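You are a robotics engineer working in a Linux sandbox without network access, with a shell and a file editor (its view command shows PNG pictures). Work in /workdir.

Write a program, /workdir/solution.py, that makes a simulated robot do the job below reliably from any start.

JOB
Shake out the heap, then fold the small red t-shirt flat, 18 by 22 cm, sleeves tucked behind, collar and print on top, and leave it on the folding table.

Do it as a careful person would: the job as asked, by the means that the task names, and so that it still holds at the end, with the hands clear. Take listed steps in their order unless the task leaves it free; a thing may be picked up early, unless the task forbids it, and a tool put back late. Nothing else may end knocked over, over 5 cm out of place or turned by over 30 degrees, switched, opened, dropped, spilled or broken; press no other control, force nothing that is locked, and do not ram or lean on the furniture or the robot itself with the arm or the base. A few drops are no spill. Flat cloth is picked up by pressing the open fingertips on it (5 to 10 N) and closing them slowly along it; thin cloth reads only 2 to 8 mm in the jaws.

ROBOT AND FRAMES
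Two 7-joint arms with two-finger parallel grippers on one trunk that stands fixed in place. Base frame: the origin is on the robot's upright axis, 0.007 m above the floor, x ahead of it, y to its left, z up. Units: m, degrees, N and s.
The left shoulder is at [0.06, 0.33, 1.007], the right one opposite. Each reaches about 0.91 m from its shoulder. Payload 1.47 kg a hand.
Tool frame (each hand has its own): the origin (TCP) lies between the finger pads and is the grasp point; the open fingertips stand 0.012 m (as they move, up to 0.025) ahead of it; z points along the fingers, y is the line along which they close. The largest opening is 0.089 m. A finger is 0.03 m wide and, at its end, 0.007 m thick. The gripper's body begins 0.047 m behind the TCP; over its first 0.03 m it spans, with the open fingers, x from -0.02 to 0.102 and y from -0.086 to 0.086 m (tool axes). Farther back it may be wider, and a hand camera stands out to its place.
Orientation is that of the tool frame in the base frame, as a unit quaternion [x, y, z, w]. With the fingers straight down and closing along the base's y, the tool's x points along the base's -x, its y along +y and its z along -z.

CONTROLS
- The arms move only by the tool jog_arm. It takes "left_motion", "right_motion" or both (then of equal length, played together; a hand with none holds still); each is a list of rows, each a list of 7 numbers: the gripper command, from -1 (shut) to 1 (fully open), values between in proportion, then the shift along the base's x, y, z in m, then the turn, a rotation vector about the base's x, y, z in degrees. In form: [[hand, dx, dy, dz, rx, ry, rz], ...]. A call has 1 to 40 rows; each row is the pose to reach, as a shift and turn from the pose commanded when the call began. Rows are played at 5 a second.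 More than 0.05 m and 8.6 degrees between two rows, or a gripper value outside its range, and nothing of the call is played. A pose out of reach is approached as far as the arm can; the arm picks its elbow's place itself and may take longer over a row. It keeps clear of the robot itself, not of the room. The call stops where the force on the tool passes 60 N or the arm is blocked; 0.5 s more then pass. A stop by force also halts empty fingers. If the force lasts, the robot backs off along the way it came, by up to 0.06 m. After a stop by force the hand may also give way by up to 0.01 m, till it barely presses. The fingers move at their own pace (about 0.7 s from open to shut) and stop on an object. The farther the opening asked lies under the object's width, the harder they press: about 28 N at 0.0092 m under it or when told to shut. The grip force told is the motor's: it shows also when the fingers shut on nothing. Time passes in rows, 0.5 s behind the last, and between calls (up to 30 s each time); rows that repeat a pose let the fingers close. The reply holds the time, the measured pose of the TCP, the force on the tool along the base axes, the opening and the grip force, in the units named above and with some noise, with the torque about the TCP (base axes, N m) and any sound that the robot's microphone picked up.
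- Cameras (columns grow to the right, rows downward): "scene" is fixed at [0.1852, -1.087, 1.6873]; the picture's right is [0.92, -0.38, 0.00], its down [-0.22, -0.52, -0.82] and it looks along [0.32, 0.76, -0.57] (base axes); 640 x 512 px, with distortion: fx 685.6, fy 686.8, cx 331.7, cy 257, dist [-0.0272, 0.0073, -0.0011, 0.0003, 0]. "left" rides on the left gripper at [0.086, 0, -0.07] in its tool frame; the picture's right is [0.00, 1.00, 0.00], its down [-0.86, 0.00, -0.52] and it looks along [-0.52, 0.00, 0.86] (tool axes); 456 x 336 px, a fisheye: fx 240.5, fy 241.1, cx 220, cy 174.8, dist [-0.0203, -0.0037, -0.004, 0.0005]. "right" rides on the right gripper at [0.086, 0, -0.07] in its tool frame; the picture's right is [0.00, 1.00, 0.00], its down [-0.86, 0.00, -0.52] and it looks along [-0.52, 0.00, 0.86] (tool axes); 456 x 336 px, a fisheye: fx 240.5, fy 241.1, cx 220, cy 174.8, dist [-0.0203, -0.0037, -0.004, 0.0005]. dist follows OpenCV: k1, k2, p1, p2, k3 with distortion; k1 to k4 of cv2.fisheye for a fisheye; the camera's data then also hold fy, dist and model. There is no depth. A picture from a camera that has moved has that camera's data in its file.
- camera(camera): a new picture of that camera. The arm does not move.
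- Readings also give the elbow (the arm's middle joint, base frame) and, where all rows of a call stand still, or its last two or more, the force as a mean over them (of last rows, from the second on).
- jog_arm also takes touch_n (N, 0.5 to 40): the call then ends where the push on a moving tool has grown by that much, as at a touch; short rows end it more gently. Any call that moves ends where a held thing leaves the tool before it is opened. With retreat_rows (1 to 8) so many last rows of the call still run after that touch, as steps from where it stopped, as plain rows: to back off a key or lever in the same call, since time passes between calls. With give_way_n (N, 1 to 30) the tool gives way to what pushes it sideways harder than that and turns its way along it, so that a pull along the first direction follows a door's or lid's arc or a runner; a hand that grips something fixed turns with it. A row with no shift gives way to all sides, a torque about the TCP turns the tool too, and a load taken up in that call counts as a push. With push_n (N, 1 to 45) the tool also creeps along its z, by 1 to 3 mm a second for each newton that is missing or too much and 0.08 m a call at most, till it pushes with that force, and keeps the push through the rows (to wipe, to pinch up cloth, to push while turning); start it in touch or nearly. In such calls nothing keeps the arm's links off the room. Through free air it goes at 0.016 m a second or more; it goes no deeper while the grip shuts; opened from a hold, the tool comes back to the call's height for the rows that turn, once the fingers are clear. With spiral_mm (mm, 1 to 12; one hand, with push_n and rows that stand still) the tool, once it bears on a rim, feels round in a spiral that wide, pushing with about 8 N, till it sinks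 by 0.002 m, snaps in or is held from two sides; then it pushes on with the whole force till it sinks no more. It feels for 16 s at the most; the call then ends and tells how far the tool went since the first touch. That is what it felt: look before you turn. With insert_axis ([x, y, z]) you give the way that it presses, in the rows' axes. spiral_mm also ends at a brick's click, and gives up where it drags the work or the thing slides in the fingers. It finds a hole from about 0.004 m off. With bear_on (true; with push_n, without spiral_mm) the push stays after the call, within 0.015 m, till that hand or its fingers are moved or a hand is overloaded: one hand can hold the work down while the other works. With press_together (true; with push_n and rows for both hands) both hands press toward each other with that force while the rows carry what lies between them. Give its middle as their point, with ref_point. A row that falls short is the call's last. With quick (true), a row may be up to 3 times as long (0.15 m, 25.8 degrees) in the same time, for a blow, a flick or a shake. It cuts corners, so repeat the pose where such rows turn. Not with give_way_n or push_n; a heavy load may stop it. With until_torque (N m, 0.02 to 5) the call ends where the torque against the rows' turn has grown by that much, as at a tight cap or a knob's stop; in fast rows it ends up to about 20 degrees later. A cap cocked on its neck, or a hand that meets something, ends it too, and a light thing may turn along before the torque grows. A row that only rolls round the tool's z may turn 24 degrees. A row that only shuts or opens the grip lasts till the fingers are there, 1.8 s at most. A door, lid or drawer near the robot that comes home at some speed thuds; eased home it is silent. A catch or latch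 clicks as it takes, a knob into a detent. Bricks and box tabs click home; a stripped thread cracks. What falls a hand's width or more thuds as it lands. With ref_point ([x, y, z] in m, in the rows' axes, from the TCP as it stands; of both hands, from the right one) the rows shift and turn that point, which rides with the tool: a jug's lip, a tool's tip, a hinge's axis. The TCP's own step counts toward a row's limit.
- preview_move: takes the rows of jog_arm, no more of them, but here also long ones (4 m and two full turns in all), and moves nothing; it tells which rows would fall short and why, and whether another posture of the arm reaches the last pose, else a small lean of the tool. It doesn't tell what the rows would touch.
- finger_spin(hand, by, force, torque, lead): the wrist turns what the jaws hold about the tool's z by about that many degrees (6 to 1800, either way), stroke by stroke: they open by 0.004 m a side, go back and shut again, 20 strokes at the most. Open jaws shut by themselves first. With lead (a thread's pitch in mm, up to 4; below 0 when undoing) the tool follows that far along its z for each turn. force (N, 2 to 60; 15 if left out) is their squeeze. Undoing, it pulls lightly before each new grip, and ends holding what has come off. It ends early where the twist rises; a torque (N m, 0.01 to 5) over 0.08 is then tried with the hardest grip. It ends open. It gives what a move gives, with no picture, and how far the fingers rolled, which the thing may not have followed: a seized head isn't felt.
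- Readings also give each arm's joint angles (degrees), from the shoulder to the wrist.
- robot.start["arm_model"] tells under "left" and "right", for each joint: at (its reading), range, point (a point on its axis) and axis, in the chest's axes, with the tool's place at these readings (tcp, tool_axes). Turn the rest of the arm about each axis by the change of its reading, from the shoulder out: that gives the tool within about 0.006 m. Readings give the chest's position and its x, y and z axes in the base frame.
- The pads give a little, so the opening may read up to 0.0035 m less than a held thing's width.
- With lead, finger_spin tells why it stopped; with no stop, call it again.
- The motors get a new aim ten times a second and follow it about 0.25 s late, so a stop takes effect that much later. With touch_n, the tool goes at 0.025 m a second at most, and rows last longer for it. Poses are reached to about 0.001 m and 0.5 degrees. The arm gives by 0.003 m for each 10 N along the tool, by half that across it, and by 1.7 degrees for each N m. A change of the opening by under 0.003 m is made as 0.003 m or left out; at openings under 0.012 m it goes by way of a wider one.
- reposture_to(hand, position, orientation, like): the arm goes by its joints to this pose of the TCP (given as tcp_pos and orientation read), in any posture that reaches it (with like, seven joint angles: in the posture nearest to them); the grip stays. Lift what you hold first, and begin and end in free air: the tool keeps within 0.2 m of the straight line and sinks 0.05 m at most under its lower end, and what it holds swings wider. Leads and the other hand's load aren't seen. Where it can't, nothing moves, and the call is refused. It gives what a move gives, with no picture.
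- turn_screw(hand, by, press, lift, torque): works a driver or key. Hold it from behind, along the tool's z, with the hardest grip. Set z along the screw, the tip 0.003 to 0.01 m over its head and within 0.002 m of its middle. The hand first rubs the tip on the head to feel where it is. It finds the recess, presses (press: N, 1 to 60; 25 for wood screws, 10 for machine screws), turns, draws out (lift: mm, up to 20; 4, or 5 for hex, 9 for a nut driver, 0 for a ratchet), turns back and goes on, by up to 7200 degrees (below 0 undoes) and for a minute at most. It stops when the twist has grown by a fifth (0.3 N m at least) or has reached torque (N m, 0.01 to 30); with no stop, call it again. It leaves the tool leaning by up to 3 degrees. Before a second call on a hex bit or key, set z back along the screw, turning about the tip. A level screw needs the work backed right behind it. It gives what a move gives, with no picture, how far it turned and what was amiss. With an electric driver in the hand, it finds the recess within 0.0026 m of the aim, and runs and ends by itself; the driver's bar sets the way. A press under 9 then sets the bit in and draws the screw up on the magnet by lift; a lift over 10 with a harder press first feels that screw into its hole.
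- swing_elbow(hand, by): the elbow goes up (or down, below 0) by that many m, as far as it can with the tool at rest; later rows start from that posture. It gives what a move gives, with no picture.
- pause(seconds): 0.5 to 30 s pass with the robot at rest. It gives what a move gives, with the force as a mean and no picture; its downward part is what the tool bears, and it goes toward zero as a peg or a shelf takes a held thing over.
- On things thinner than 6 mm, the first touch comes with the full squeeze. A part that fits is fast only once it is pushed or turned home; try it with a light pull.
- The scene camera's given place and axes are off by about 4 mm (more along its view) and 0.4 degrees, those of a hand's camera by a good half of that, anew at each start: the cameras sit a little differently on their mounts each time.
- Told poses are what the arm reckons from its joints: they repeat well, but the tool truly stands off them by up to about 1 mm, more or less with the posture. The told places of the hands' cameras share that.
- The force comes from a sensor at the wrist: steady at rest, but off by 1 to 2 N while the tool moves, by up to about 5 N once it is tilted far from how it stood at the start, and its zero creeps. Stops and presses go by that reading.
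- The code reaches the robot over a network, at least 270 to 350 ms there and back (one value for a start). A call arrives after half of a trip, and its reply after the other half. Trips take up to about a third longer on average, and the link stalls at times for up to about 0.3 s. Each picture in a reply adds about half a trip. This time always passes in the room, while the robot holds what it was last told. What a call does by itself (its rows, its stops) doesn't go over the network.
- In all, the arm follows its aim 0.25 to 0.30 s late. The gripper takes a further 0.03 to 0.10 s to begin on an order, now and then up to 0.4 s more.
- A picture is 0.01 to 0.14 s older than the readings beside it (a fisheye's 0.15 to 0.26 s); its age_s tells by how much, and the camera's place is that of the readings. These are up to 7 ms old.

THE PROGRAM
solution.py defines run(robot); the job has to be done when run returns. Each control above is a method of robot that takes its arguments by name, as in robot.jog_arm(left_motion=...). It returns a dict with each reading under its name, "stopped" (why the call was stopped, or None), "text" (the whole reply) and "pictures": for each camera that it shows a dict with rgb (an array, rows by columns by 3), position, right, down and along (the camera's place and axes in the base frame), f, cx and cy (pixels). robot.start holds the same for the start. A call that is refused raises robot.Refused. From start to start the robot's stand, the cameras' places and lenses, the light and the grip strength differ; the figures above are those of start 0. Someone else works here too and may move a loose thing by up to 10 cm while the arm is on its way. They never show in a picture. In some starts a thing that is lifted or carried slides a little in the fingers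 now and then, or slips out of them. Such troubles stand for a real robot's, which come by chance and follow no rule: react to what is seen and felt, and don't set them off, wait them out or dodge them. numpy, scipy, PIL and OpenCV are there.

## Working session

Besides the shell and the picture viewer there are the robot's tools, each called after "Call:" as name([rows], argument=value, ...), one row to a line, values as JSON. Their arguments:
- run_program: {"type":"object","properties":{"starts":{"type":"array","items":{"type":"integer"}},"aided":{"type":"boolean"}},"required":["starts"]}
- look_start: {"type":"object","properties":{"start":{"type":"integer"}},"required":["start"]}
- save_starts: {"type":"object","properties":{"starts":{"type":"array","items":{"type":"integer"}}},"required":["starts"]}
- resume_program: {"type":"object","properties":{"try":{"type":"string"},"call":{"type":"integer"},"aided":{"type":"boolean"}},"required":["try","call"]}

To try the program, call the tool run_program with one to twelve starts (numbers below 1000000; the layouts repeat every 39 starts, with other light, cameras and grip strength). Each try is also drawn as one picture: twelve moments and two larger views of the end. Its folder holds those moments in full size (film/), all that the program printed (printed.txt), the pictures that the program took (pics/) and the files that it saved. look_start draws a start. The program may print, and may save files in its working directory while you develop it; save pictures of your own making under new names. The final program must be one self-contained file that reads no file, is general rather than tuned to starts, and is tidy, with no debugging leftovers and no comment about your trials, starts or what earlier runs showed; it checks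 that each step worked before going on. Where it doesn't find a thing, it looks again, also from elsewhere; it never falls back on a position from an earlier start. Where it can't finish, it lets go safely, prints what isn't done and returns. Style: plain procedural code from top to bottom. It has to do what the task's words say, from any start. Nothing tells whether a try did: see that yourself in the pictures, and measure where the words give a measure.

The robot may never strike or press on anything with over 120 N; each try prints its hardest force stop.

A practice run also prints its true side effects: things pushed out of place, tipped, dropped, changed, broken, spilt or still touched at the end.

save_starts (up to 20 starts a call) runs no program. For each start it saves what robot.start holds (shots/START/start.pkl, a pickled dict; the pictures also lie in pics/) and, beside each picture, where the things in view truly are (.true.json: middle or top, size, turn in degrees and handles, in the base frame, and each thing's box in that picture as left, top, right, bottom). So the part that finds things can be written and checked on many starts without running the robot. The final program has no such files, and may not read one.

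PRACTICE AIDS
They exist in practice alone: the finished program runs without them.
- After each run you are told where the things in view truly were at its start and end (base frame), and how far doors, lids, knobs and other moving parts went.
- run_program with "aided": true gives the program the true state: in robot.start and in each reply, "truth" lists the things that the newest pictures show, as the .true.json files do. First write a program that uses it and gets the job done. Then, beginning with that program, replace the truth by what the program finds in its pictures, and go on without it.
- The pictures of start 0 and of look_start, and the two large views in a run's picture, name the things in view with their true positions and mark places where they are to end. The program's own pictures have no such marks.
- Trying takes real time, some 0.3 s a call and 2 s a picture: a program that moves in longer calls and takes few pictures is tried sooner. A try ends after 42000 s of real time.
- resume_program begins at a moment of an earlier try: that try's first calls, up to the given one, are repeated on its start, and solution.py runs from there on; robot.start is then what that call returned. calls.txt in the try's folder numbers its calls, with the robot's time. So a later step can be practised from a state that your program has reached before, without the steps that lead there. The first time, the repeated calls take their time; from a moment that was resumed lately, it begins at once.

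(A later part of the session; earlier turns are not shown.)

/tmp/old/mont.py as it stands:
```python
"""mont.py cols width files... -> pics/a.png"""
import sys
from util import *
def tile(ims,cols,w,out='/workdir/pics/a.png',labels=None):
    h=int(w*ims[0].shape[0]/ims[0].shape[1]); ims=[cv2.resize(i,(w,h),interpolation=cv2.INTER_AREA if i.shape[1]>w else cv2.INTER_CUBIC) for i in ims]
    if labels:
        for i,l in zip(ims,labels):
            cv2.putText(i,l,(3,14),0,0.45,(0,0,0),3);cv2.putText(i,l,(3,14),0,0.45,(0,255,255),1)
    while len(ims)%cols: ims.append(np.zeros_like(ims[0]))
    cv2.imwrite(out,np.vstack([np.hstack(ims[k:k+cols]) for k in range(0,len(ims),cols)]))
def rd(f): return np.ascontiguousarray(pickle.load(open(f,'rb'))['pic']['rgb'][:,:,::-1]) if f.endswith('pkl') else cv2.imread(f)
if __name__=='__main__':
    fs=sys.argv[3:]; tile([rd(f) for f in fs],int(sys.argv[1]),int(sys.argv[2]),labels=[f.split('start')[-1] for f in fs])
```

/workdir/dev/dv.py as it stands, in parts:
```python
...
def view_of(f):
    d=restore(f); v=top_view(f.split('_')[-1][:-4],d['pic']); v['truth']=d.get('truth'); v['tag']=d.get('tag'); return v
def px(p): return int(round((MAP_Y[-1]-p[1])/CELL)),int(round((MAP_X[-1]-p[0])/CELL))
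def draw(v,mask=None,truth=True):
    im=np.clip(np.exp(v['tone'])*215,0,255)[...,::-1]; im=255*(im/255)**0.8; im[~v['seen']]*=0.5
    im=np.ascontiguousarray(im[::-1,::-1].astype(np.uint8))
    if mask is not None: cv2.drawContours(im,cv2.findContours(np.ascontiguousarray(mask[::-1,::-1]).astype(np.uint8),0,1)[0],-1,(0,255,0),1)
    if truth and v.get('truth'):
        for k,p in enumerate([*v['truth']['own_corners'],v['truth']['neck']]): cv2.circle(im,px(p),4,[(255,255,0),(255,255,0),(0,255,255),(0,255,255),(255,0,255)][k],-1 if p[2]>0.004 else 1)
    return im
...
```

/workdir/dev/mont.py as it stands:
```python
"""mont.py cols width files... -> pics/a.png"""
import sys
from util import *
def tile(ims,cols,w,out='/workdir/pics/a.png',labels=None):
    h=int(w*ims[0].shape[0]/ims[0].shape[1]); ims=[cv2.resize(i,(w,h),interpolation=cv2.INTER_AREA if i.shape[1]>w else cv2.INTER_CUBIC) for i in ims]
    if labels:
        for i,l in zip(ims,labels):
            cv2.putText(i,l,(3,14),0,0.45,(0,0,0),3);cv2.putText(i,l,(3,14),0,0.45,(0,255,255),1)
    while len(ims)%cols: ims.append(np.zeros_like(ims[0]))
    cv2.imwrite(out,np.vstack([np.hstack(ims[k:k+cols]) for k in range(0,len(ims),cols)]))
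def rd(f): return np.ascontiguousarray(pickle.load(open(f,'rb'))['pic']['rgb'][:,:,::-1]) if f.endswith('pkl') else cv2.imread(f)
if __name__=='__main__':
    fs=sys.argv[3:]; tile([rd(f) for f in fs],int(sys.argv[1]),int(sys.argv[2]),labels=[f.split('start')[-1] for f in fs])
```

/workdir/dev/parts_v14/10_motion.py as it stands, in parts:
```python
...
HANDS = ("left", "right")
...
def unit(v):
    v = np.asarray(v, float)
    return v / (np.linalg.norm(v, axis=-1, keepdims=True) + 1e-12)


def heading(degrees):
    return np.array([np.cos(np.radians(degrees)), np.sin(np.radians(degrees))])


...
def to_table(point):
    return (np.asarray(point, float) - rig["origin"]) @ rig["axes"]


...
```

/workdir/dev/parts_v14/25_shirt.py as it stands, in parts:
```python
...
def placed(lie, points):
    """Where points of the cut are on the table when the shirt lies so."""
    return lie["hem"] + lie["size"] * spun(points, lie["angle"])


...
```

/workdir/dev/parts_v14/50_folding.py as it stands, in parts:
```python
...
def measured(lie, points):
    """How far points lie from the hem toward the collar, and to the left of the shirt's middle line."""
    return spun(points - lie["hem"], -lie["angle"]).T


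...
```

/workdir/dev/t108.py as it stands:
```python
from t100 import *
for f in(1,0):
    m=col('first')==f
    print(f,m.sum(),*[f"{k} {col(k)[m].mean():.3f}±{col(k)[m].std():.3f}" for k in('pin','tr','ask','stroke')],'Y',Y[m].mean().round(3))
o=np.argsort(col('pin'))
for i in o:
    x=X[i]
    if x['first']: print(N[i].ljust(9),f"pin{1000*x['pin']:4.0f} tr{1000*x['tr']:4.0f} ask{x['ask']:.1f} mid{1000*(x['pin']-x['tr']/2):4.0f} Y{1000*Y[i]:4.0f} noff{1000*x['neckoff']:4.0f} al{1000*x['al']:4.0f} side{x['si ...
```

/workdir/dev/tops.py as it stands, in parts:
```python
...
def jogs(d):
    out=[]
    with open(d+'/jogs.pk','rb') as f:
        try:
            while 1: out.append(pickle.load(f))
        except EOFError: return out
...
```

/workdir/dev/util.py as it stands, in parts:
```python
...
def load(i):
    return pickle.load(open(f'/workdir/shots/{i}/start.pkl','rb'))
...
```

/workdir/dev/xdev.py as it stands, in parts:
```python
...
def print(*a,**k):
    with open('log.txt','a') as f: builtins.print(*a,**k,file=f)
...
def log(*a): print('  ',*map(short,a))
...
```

View /workdir/pics/a.png

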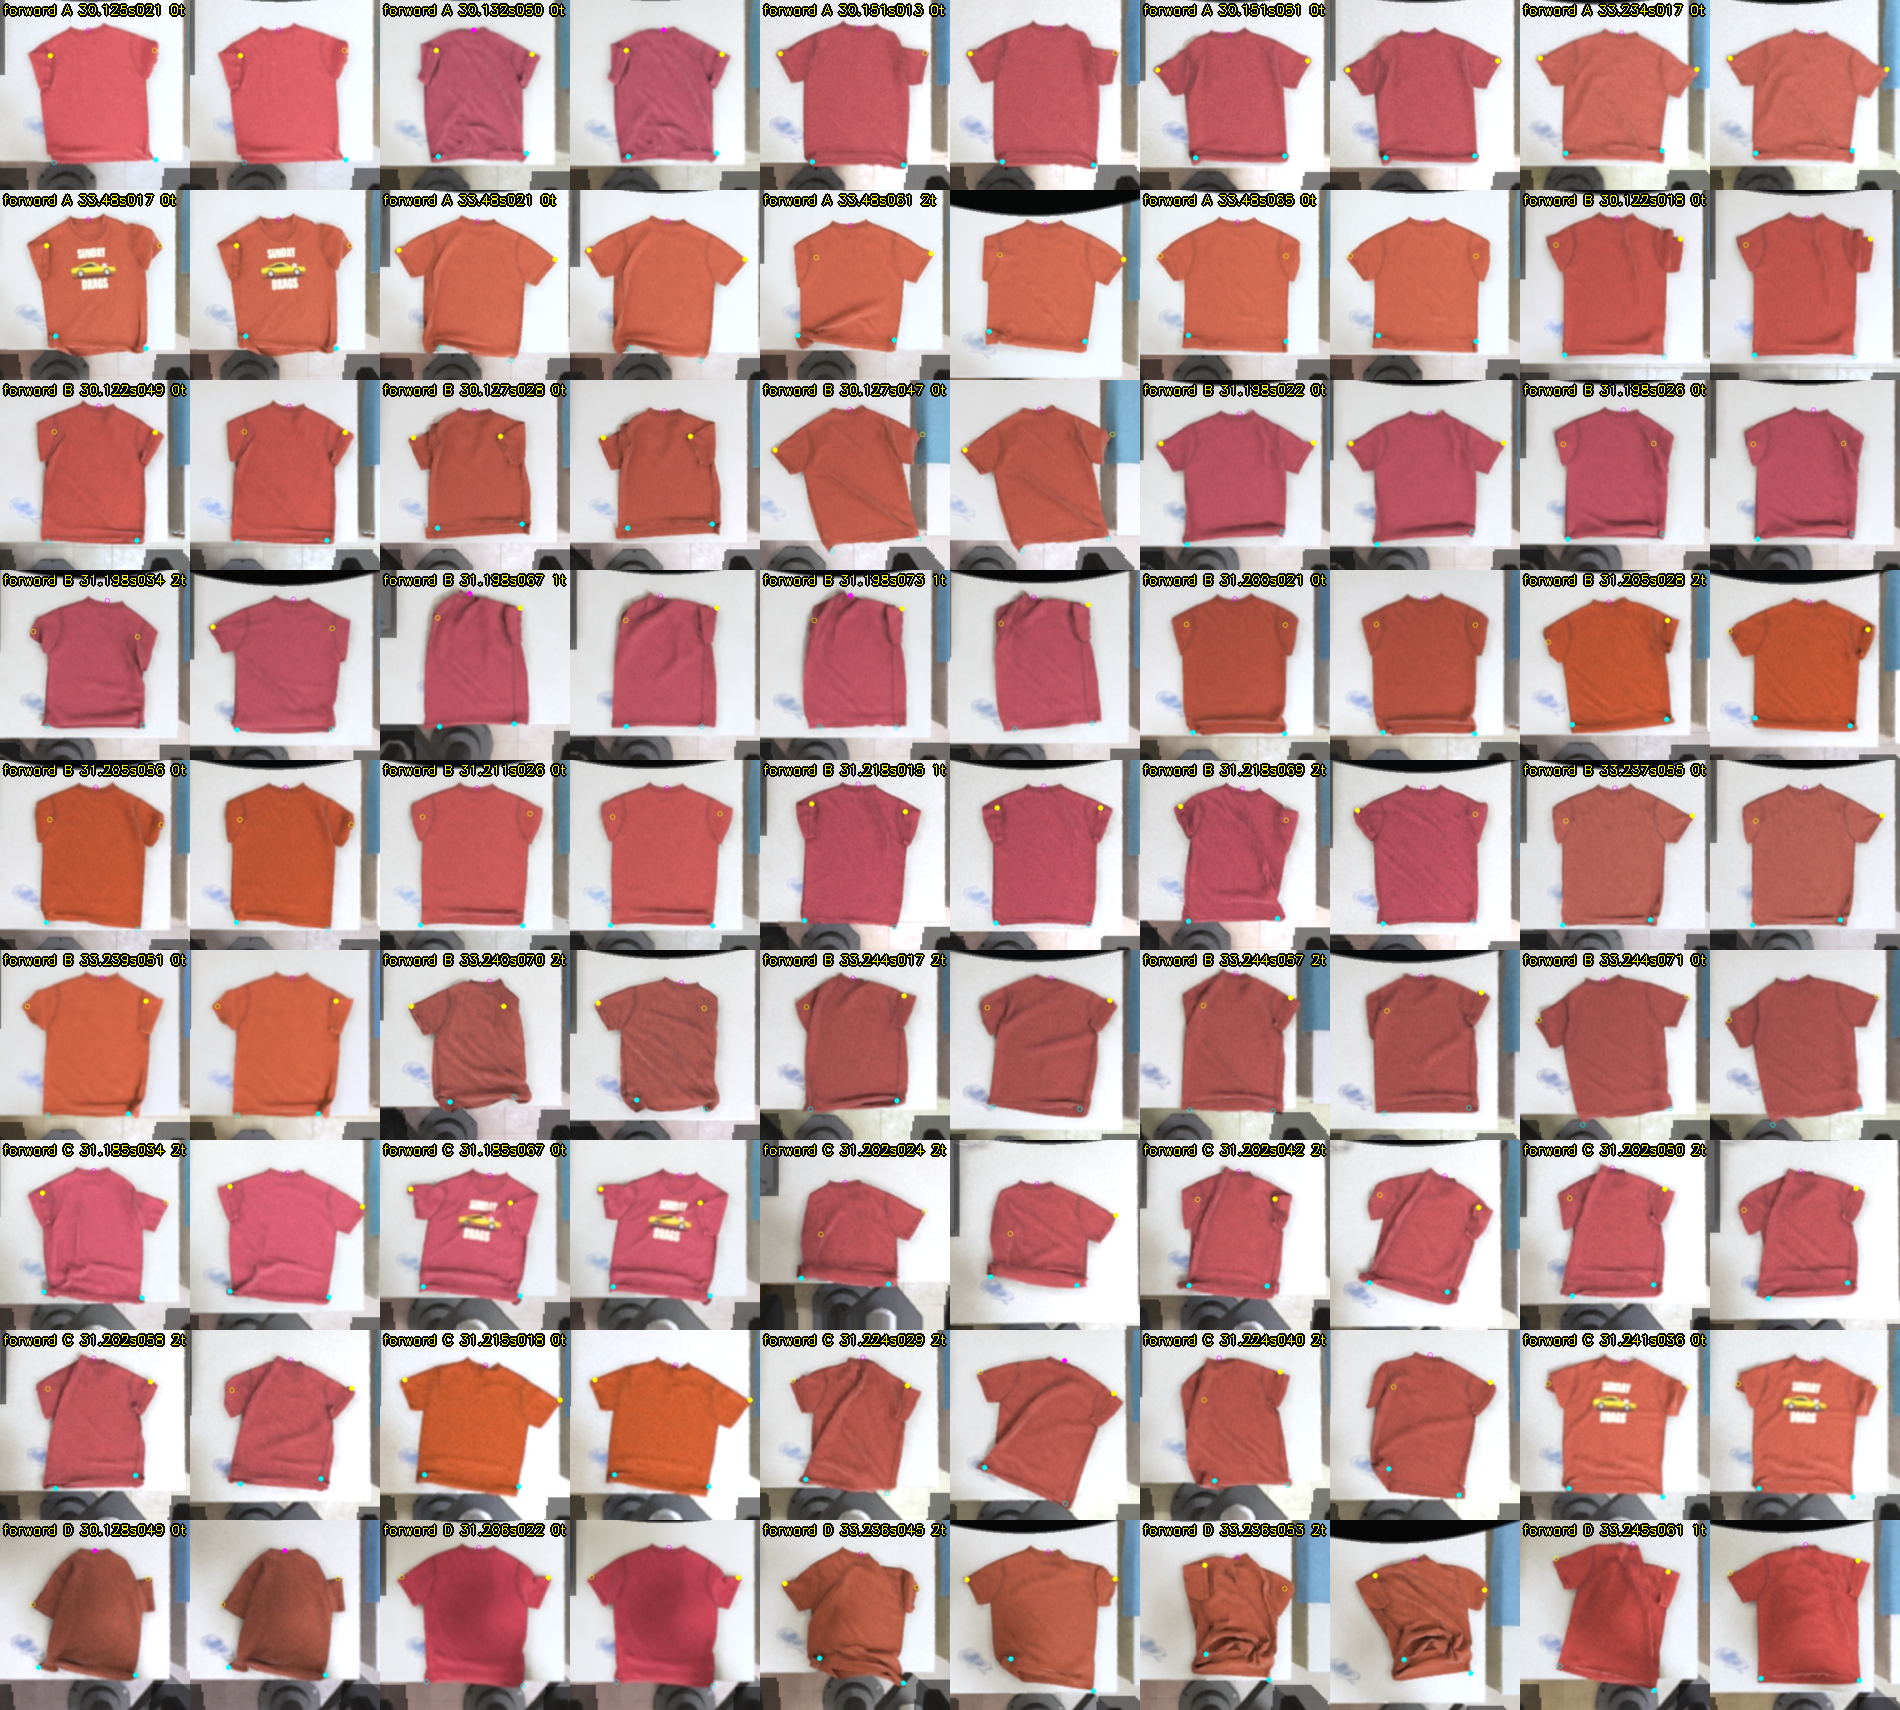

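```bash
cd /workdir/dev; python3 t98.py 029 030 031 033; python3 t100.py; python3 t108.py; python3 t101.py
```

```text
193
106 first: mean 0.07 0.015 second 0.089 0.016
neck off lie 1 0.0011 0.0069 nk 0.0024
neck off lie 0 -0.0125 0.0176 nk 0.0047
loo 12.6 0.0213 pin 0.8182 tr -0.4989
loo 10.8 0.0190 pin 0.9015 tr -0.5311 ask -0.0196
loo 10.5 0.0214 pin 0.8560 tr -0.5002 ask -0.0190 side 0.0029
loo 10.3 -0.0759 pin 0.8511 tr -0.4950 ask -0.0192 side 0.0028 stroke 2.4412
loo 10.3 -0.0726 pin 0.7866 tr -0.4691 ask -0.0175 side 0.0026 stroke 2.5851 first -0.0043
loo 10.2 -0.0931 pin 0.7815 tr -0.4644 ask -0.0172 side 0.0026 stroke 2.9417 first -0.0047 l1 0.0110
loo 10.3 -0.0968 pin 0.7841 tr -0.4604 ask -0.0172 side 0.0026 stroke 2.9458 first -0.0045 l1 0.0129 B 0.0020
1 53 pin 0.190±0.026 tr 0.207±0.041 ask 0.443±0.340 stroke 0.040±0.001 Y 0.07
0 53 pin 0.215±0.028 tr 0.225±0.041 ask 0.342±0.348 stroke 0.040±0.001 Y 0.089
33.237B   pin 136 tr 140 ask0.0 mid  66 Y  84 noff  15 al 357 side-1
29.95D    pin 143 tr 135 ask0.0 mid  76 Y  67 noff   5 al 319 side-1
31.224C   pin 149 tr 166 ask0.0 mid  66 Y  59 noff   8 al 339 side+1
33.236D   pin 153 tr 119 ask0.7 mid  93 Y 108 noff  -4 al 368 side+1
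30.127B   pin 161 tr 188 ask0.7 mid  67 Y  57 noff   7 al 306 side-1
33.239B   pin 163 tr 163 ask0.0 mid  82 Y  62 noff   3 al 352 side+1
29.89D    pin 165 tr 187 ask0.0 mid  71 Y  63 noff   9 al 355 side+1
33.46C    pin 166 tr 156 ask0.7 mid  88 Y  63 noff   8 al 333 side-1
33.55B    pin 168 tr 162 ask0.0 mid  87 Y  86 noff  -9 al 343 side+1
31.205B   pin 169 tr 186 ask0.0 mid  76 Y  65 noff  -3 al 352 side+1
31.198B   pin 169 tr 203 ask0.3 mid  68 Y  40 noff   9 al 345 side-1
29.55B    pin 171 tr 178 ask0.3 mid  82 Y  60 noff   2 al 324 side-1
30.125A   pin 171 tr 209 ask0.3 mid  67 Y  66 noff   3 al 338 side+1
33.48A    pin 172 tr 195 ask0.0 mid  74 Y  59 noff  10 al 328 side-1
33.237B   pin 173 tr 173 ask0.5 mid  86 Y  82 noff   4 al 339 side-1
33.240B   pin 173 tr 153 ask0.7 mid  96 Y  67 noff  -2 al 350 side+1
33.263C   pin 174 tr 149 ask0.9 mid  99 Y  78 noff  -2 al 307 side-1
33.234A   pin 174 tr 185 ask0.3 mid  81 Y  83 noff   5 al 264 side+1
33.237B   pin 174 tr 149 ask0.5 mid 100 Y  77 noff -12 al 357 side+1
30.128D   pin 177 tr 220 ask0.0 mid  67 Y  64 noff   9 al 352 side+1
33.239B   pin 178 tr 161 ask0.9 mid  97 Y  58 noff   1 al 353 side-1
33.245D   pin 181 tr 174 ask0.0 mid  94 Y  93 noff -12 al 357 side-1
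29.53A    pin 182 tr 195 ask0.7 mid  84 Y 100 noff  -2 al 333 side+1
30.132A   pin 183 tr 229 ask0.7 mid  68 Y  48 noff   3 al 320 side-1
31.200B   pin 184 tr 217 ask0.9 mid  75 Y  38 noff   5 al 340 side-1
33.55B    pin 186 tr 184 ask0.5 mid  94 Y  74 noff   1 al 330 side+1
31.218B   pin 187 tr 207 ask0.3 mid  83 Y  57 noff  -8 al 352 side-1
31.211B   pin 188 tr 224 ask0.3 mid  76 Y  53 noff   2 al 351 side-1
29.48A    pin 189 tr 226 ask0.5 mid  77 Y  64 noff   7 al 333 side-1
31.205B   pin 191 tr 237 ask0.9 mid  73 Y  59 noff  13 al 319 side-1
30.122B   pin 191 tr 227 ask0.7 mid  78 Y  60 noff   7 al 332 side-1
33.46C    pin 192 tr 207 ask0.5 mid  89 Y  57 noff   7 al 304 side-1
33.263C   pin 194 tr 194 ask0.0 mid  97 Y  79 noff -11 al 307 side-1
29.43A    pin 196 tr 221 ask0.0 mid  85 Y  71 noff   1 al 315 side-1
30.122B   pin 196 tr 236 ask0.9 mid  78 Y  67 noff  11 al 337 side-1
31.218B   pin 199 tr 226 ask0.5 mid  86 Y  59 noff  -5 al 352 side-1
30.151A   pin 199 tr 232 ask0.0 mid  83 Y  86 noff  -3 al 342 side-1
33.244B   pin 199 tr 164 ask0.7 mid 117 Y 101 noff -21 al 355 side-1
30.148B   pin 203 tr 236 ask0.0 mid  85 Y  70 noff  -2 al 344 side-1
29.45B    pin 207 tr 233 ask0.3 mid  91 Y  73 noff   1 al 315 side-1
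30.151A   pin 211 tr 251 ask0.9 mid  85 Y  71 noff   6 al 301 side+1
33.48A    pin 212 tr 218 ask1.0 mid 103 Y  64 noff  -1 al 310 side+1
30.141B   pin 216 tr 253 ask0.0 mid  89 Y  93 noff   5 al 333 side+1
30.117A   pin 228 tr 271 ask0.7 mid  93 Y  65 noff   7 al 295 side+1
33.239B   pin 229 tr 260 ask0.5 mid  99 Y  91 noff  -4 al 305 side+1
33.236D   pin 229 tr 312 ask0.5 mid  73 Y  45 noff   1 al 322 side-1
33.234A   pin 230 tr 247 ask0.9 mid 107 Y  68 noff   2 al 311 side-1
33.254C   pin 231 tr 253 ask0.5 mid 105 Y  83 noff  -1 al 329 side-1
33.240B   pin 234 tr 236 ask1.0 mid 116 Y  79 noff  -6 al 303 side-1
31.206D   pin 234 tr 260 ask1.0 mid 105 Y  68 noff  -7 al 310 side+1
33.244B   pin 235 tr 255 ask0.7 mid 107 Y  84 noff   1 al 318 side-1
33.234A   pin 237 tr 272 ask0.3 mid 101 Y  86 noff  -3 al 309 side+1
33.245D   pin 238 tr 260 ask0.9 mid 108 Y  73 noff  -0 al 315 side+1
loo 9.2 0.0191 pin 0.9223 tr -0.5305
loo 8.5 0.0230 pin 0.9179 tr -0.5522 l0 -0.0404
loo 8.1 0.0164 pin 0.6524 tr -0.4302 l0 -0.0390 top 0.3094
loo 8.0 0.0181 pin 0.6278 tr -0.3921 l0 -0.0356 top 0.3122 al -0.0968
loo 7.8 0.0072 pin 0.6224 tr -0.3749 l0 -0.0299 top 0.2923 al -0.1059 l1 0.0176
```

```bash
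cd /workdir/dev; cat > t118.py <<'E'
"""packet: truth vs measure, heights before/after pat"""
from t116 import *
for d in sorted(sum([glob.glob(f'../runs/{p}_start*') for p in sys.argv[1:]],[])):
    n=int(d.split('start')[-1]); L=[x.strip() for x in open(d+'/log.txt').read().split('\n')]; J=jogs(d)
    for i,l in enumerate(L):
        if not l.startswith('rect'): continue
        k=max(j for j in range(i) if L[j].startswith('carry')); T=[x.split() for x in L[k:i] if x.startswith('==')]
        v=view_of(glob.glob(f'{d}/{T[-1][1]}_*')[0]); c=v['truth']['corners']; e=np.linalg.norm(c[:,:2]-np.roll(c[:,:2],1,0),axis=1)
        t0,t1=int(T[0][2][:-1]),int(T[-1][2][:-1]); z=[]
        for a,kw,b in J:
            if t0<b['t']<t1 and 'touch_n' in kw:
                h=[h for h in HANDS if h+'_motion' in kw][0]; z.append(round(1000*to_table(b[h+'_tcp_pos'])[2]))
        print(f"{d[9:11]}.{n}{T[-1][1]}",'top',T[0][-1],'->',T[-1][-1],'neck z %.3f'%v['truth']['neck'][2],'own z',(1000*v['truth']['own_corners'][:,2]).round(),'sides',(1000*e).round(),'pats',z,l[5:22],L[i+1][:4],sum('no pat' in x for x in L[k:i]))
print(v['truth'])
E
python3 t118.py 031 033
```

```text
31.198s047 top 0.057 -> 0.042 neck z 0.006 own z [ 1. 12.  9.  4.] sides [170. 186. 186. 154.] pats [26, 23, 23, 19] 0.201 0.208 0.775 Not  0
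31.200s038 top 0.049 -> 0.039 neck z 0.015 own z [ 7. 15.  0. 14.] sides [148. 214. 146. 202.] pats [27, 27, 26, 22] 0.194 0.212 0.797 Not  0
31.206s035 top 0.048 -> 0.038 neck z 0.004 own z [10.  0. 20.  9.] sides [179. 161. 180. 177.] pats [27, 27, 23, 20] 0.176 0.207 0.829 done 0
31.211s043 top 0.042 -> 0.036 neck z 0.012 own z [ 8. 12. 13. 16.] sides [161. 191. 138. 212.] pats [23, 25, 23, 19] 0.159 0.213 0.853 Not  0
31.218s030 top 0.05 -> 0.039 neck z 0.003 own z [ 5.  6. 23. 27.] sides [162. 184. 173. 202.] pats [25, 26, 25, 19] 0.183 0.217 0.843 done 0
31.224s065 top 0.047 -> 0.039 neck z 0.018 own z [ 6. 10.  4. 10.] sides [209. 175. 200. 127.] pats [24, 25, 24, 20] 0.200 0.208 0.848 Not  0
33.234s032 top 0.049 -> 0.037 neck z 0.001 own z [ 7.  8. 24. 16.] sides [219. 175. 199. 155.] pats [25, 27, 25, 22] 0.180 0.222 0.903 done 0
33.234s063 top 0.049 -> 0.044 neck z 0.004 own z [ 6.  9.  3. 12.] sides [186. 141. 214. 162.] pats [23, 24, 25, 21] 0.179 0.212 0.875 done 0
33.234s100 top 0.047 -> 0.032 neck z 0.001 own z [10.  5. 20.  6.] sides [192. 163. 218. 187.] pats [22, 21, 22, 20] 0.197 0.222 0.876 done 0
33.236s090 top 0.042 -> 0.037 neck z 0.003 own z [ 4. 10. 17.  4.] sides [208. 183. 200. 144.] pats [23, 25, 24, 23] 0.189 0.219 0.881 Not  0
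33.237s027 top 0.058 -> 0.042 neck z 0.008 own z [10.  6. 16. 10.] sides [170. 186. 182. 186.] pats [24, 25, 24, 21] 0.187 0.210 0.866 done 0
33.237s070 top 0.058 -> 0.048 neck z 0.005 own z [ 6.  8. 19.  4.] sides [198. 160. 199. 201.] pats [20, 23, 23, 19] 0.222 0.217 0.836 Not  0
33.239s035 top 0.067 -> 0.048 neck z 0.011 own z [ 5. 11. 22.  3.] sides [163. 198. 177. 177.] pats [24, 26, 26, 21] 0.213 0.209 0.852 Not  0
33.239s066 top 0.042 -> 0.038 neck z 0.000 own z [ 7.  8. 14.  3.] sides [192. 186. 173. 197.] pats [23, 26, 26, 22] 0.204 0.225 0.874 Not  0
33.239s092 top 0.042 -> 0.038 neck z 0.002 own z [ 6.  3. 11.  9.] sides [165. 212. 173. 215.] pats [21, 21, 22, 19] 0.183 0.241 0.892 Not  0
33.240s040 top 0.048 -> 0.041 neck z 0.009 own z [ 6.  7. 15. 10.] sides [181. 206. 130. 204.] pats [24, 27, 23, 21] 0.191 0.215 0.808 Not  0
33.244s032 top 0.054 -> 0.045 neck z 0.008 own z [ 7.  8.  8. 21.] sides [162. 188. 180. 197.] pats [22, 22, 24, 25] 0.189 0.210 0.858 done 0
33.244s086 top 0.049 -> 0.034 neck z 0.012 own z [12. 12. 22. 16.] sides [173. 208. 159. 192.] pats [22, 24, 23, 19] 0.184 0.223 0.835 done 0
33.245s032 top 0.054 -> 0.047 neck z 0.010 own z [ 5. 14. 15. 11.] sides [207. 183. 188. 149.] pats [22, 24, 22, 22] 0.183 0.210 0.830 done 0
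33.245s076 top 0.056 -> 0.045 neck z 0.017 own z [ 7.  5.  3. 17.] sides [186. 187. 190. 187.] pats [22, 24, 25, 22] 59.640 Not  0
33.254s060 top 0.042 -> 0.036 neck z 0.005 own z [15.  8. 12. 10.] sides [166. 195. 171. 211.] pats [22, 24, 22, 22] 0.182 0.221 0.913 done 0
33.263s049 top 0.041 -> 0.04 neck z 0.012 own z [ 6.  5. 12.  9.] sides [193. 172. 173. 194.] pats [21, 23, 23, 19] 0.201 0.220 0.826 Not  0
33.263s104 top 0.038 -> 0.03 neck z 0.001 own z [ 14.   9.  10. -28.] sides [226. 177. 228. 134.] pats [23, 25, 24, 21] 0.201 0.235 0.842 Not  0
33.46s049 top 0.045 -> 0.039 neck z 0.006 own z [ 5.  8. 11.  6.] sides [211. 161. 222. 142.] pats [24, 26, 24, 22] 0.196 0.234 0.820 done 0
33.48s036 top 0.05 -> 0.042 neck z 0.004 own z [11. 10. 16.  4.] sides [199. 171. 203. 158.] pats [25, 24, 29, 23] 0.183 0.224 0.886 done 0
33.48s080 top 0.044 -> 0.038 neck z 0.003 own z [7. 4. 8. 4.] sides [196. 184. 190. 149.] pats [22, 23, 22, 21] 0.196 0.205 0.820 Not  0
33.55s042 top 0.057 -> 0.037 neck z 0.007 own z [16.  7. 11.  4.] sides [166. 181. 171. 186.] pats [25, 26, 24, 21] 0.187 0.208 0.843 done 0
33.55s083 top 0.06 -> 0.04 neck z 0.009 own z [14.  9. 15. 12.] sides [186. 182. 198. 173.] pats [24, 23, 23, 22] 0.192 0.217 0.852 done 0
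{'name': 'small red t-shirt', 'centre': array([ 0.04370373, -0.18990288,  0.01218879]), 'corners': array([[-0.05518002, -0.27123555,  0.00118879],
       [ 0.12248606, -0.30984597,  0.01518879],
       [ 0.13786555, -0.112272  ,  0.01618879],
       [-0.03352397, -0.08653033,  0.01818879]]), 'top_z': 0.894, 'own_corners': array([[ 0.05279833, -0.29713295,  0.01418879],
       [ 0.0353726 , -0.25869671,  0.00918879],
       [-0.00616365, -0.13115558,  0.01518879],
       [ 0.07173908, -0.18190167,  0.01218879]]), 'lies_open': 0.27, 'neck': array([ 0.0365047 , -0.30228247,  0.00918879])}
```

```bash
cd /workdir/dev; cat > t119.py <<'E'
"""short sleeve folds sorted by where along the shirt they were pinched"""
from dv import *
R=pickle.load(open('folds.pk','rb')); rows=[]
for r in R:
    lie=r['lie']; p0,M0,w0=r['s0']; p1,M1,w1=r['s1']
    ahead=max(0.0, 0.0225*np.linalg.norm(M0[:2,2])+0.015*M0[2,2]); c=p0[:2]+ahead*unit(M0[:2,2])
    al,as_=measured(lie,c)
    if al<0.2 or r['T0']['lies_open']<0.58: continue
    side=np.sign(as_); out=heading(lie['angle']+90*side); up=heading(lie['angle'])
    n0,n1=r['T0']['neck'][:2],r['T1']['neck'][:2]; pin=(c-n0)@out; al=0.404+(c-n0)@up
    A=(r['r1']-n1)@up; S=(r['r1']-n1)@out; cr=[S[abs(A+x)<0.008].max() for x in(0.03,0.06,0.09,0.12,0.15,0.18)]
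    e=(p1+0.02*M1[:,2]); trav=-(e-(p0+0.02*M0[:,2]))[:2]@out
    im=None
    if pin<0.195:
        two=[]
        for f in(r['f0'],r['f1']):
            im=draw(view_of(f),None); cv2.circle(im,px(c),3,(255,0,0),-1); cv2.circle(im,px(e),2,(0,0,0),-1)
            m=px(placed(lie,[0.27,0.04*side])); W=cv2.getRotationMatrix2D(tuple(map(float,m)),-lie['angle'],1.1); W[:,2]+=np.array([100,100])-m
            im=cv2.warpAffine(im,W,(200,200)); two.append(im if side>0 else im[:,::-1])
        im=np.hstack([two[0][:,:130],two[1][:,40:170]])
    rows.append((al,pin,trav,abs(M0[:2,1]@up),cr,im,f"{r['d'][9:11]}.{r['n']} al{1000*al:.0f} p{1000*pin:.0f} t{1000*trav:.0f}"))
rows.sort(key=lambda r:r[0])
A=np.array([[1,r[0]-0.315,r[1]-0.2,r[2]-0.21,r[3]] for r in rows]); Y=np.array([r[4] for r in rows])
b=np.linalg.lstsq(A,Y,rcond=None)[0]; print(b.round(3)); print((Y-A@b).std(0).round(4))
s=[r for r in rows if r[5] is not None]; tile([r[5] for r in s],7,270,labels=[r[6] for r in s])
E
python3 t119.py
```

```text
[[ 0.086  0.088  0.088  0.089  0.09   0.092]
 [ 0.052  0.022  0.006 -0.047 -0.036  0.039]
 [ 0.919  0.91   0.897  0.889  0.904  0.93 ]
 [-0.493 -0.508 -0.527 -0.575 -0.611 -0.641]
 [-0.022 -0.022 -0.019 -0.016 -0.015 -0.015]]
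[0.0097 0.0103 0.0107 0.0112 0.0121 0.0126]
```

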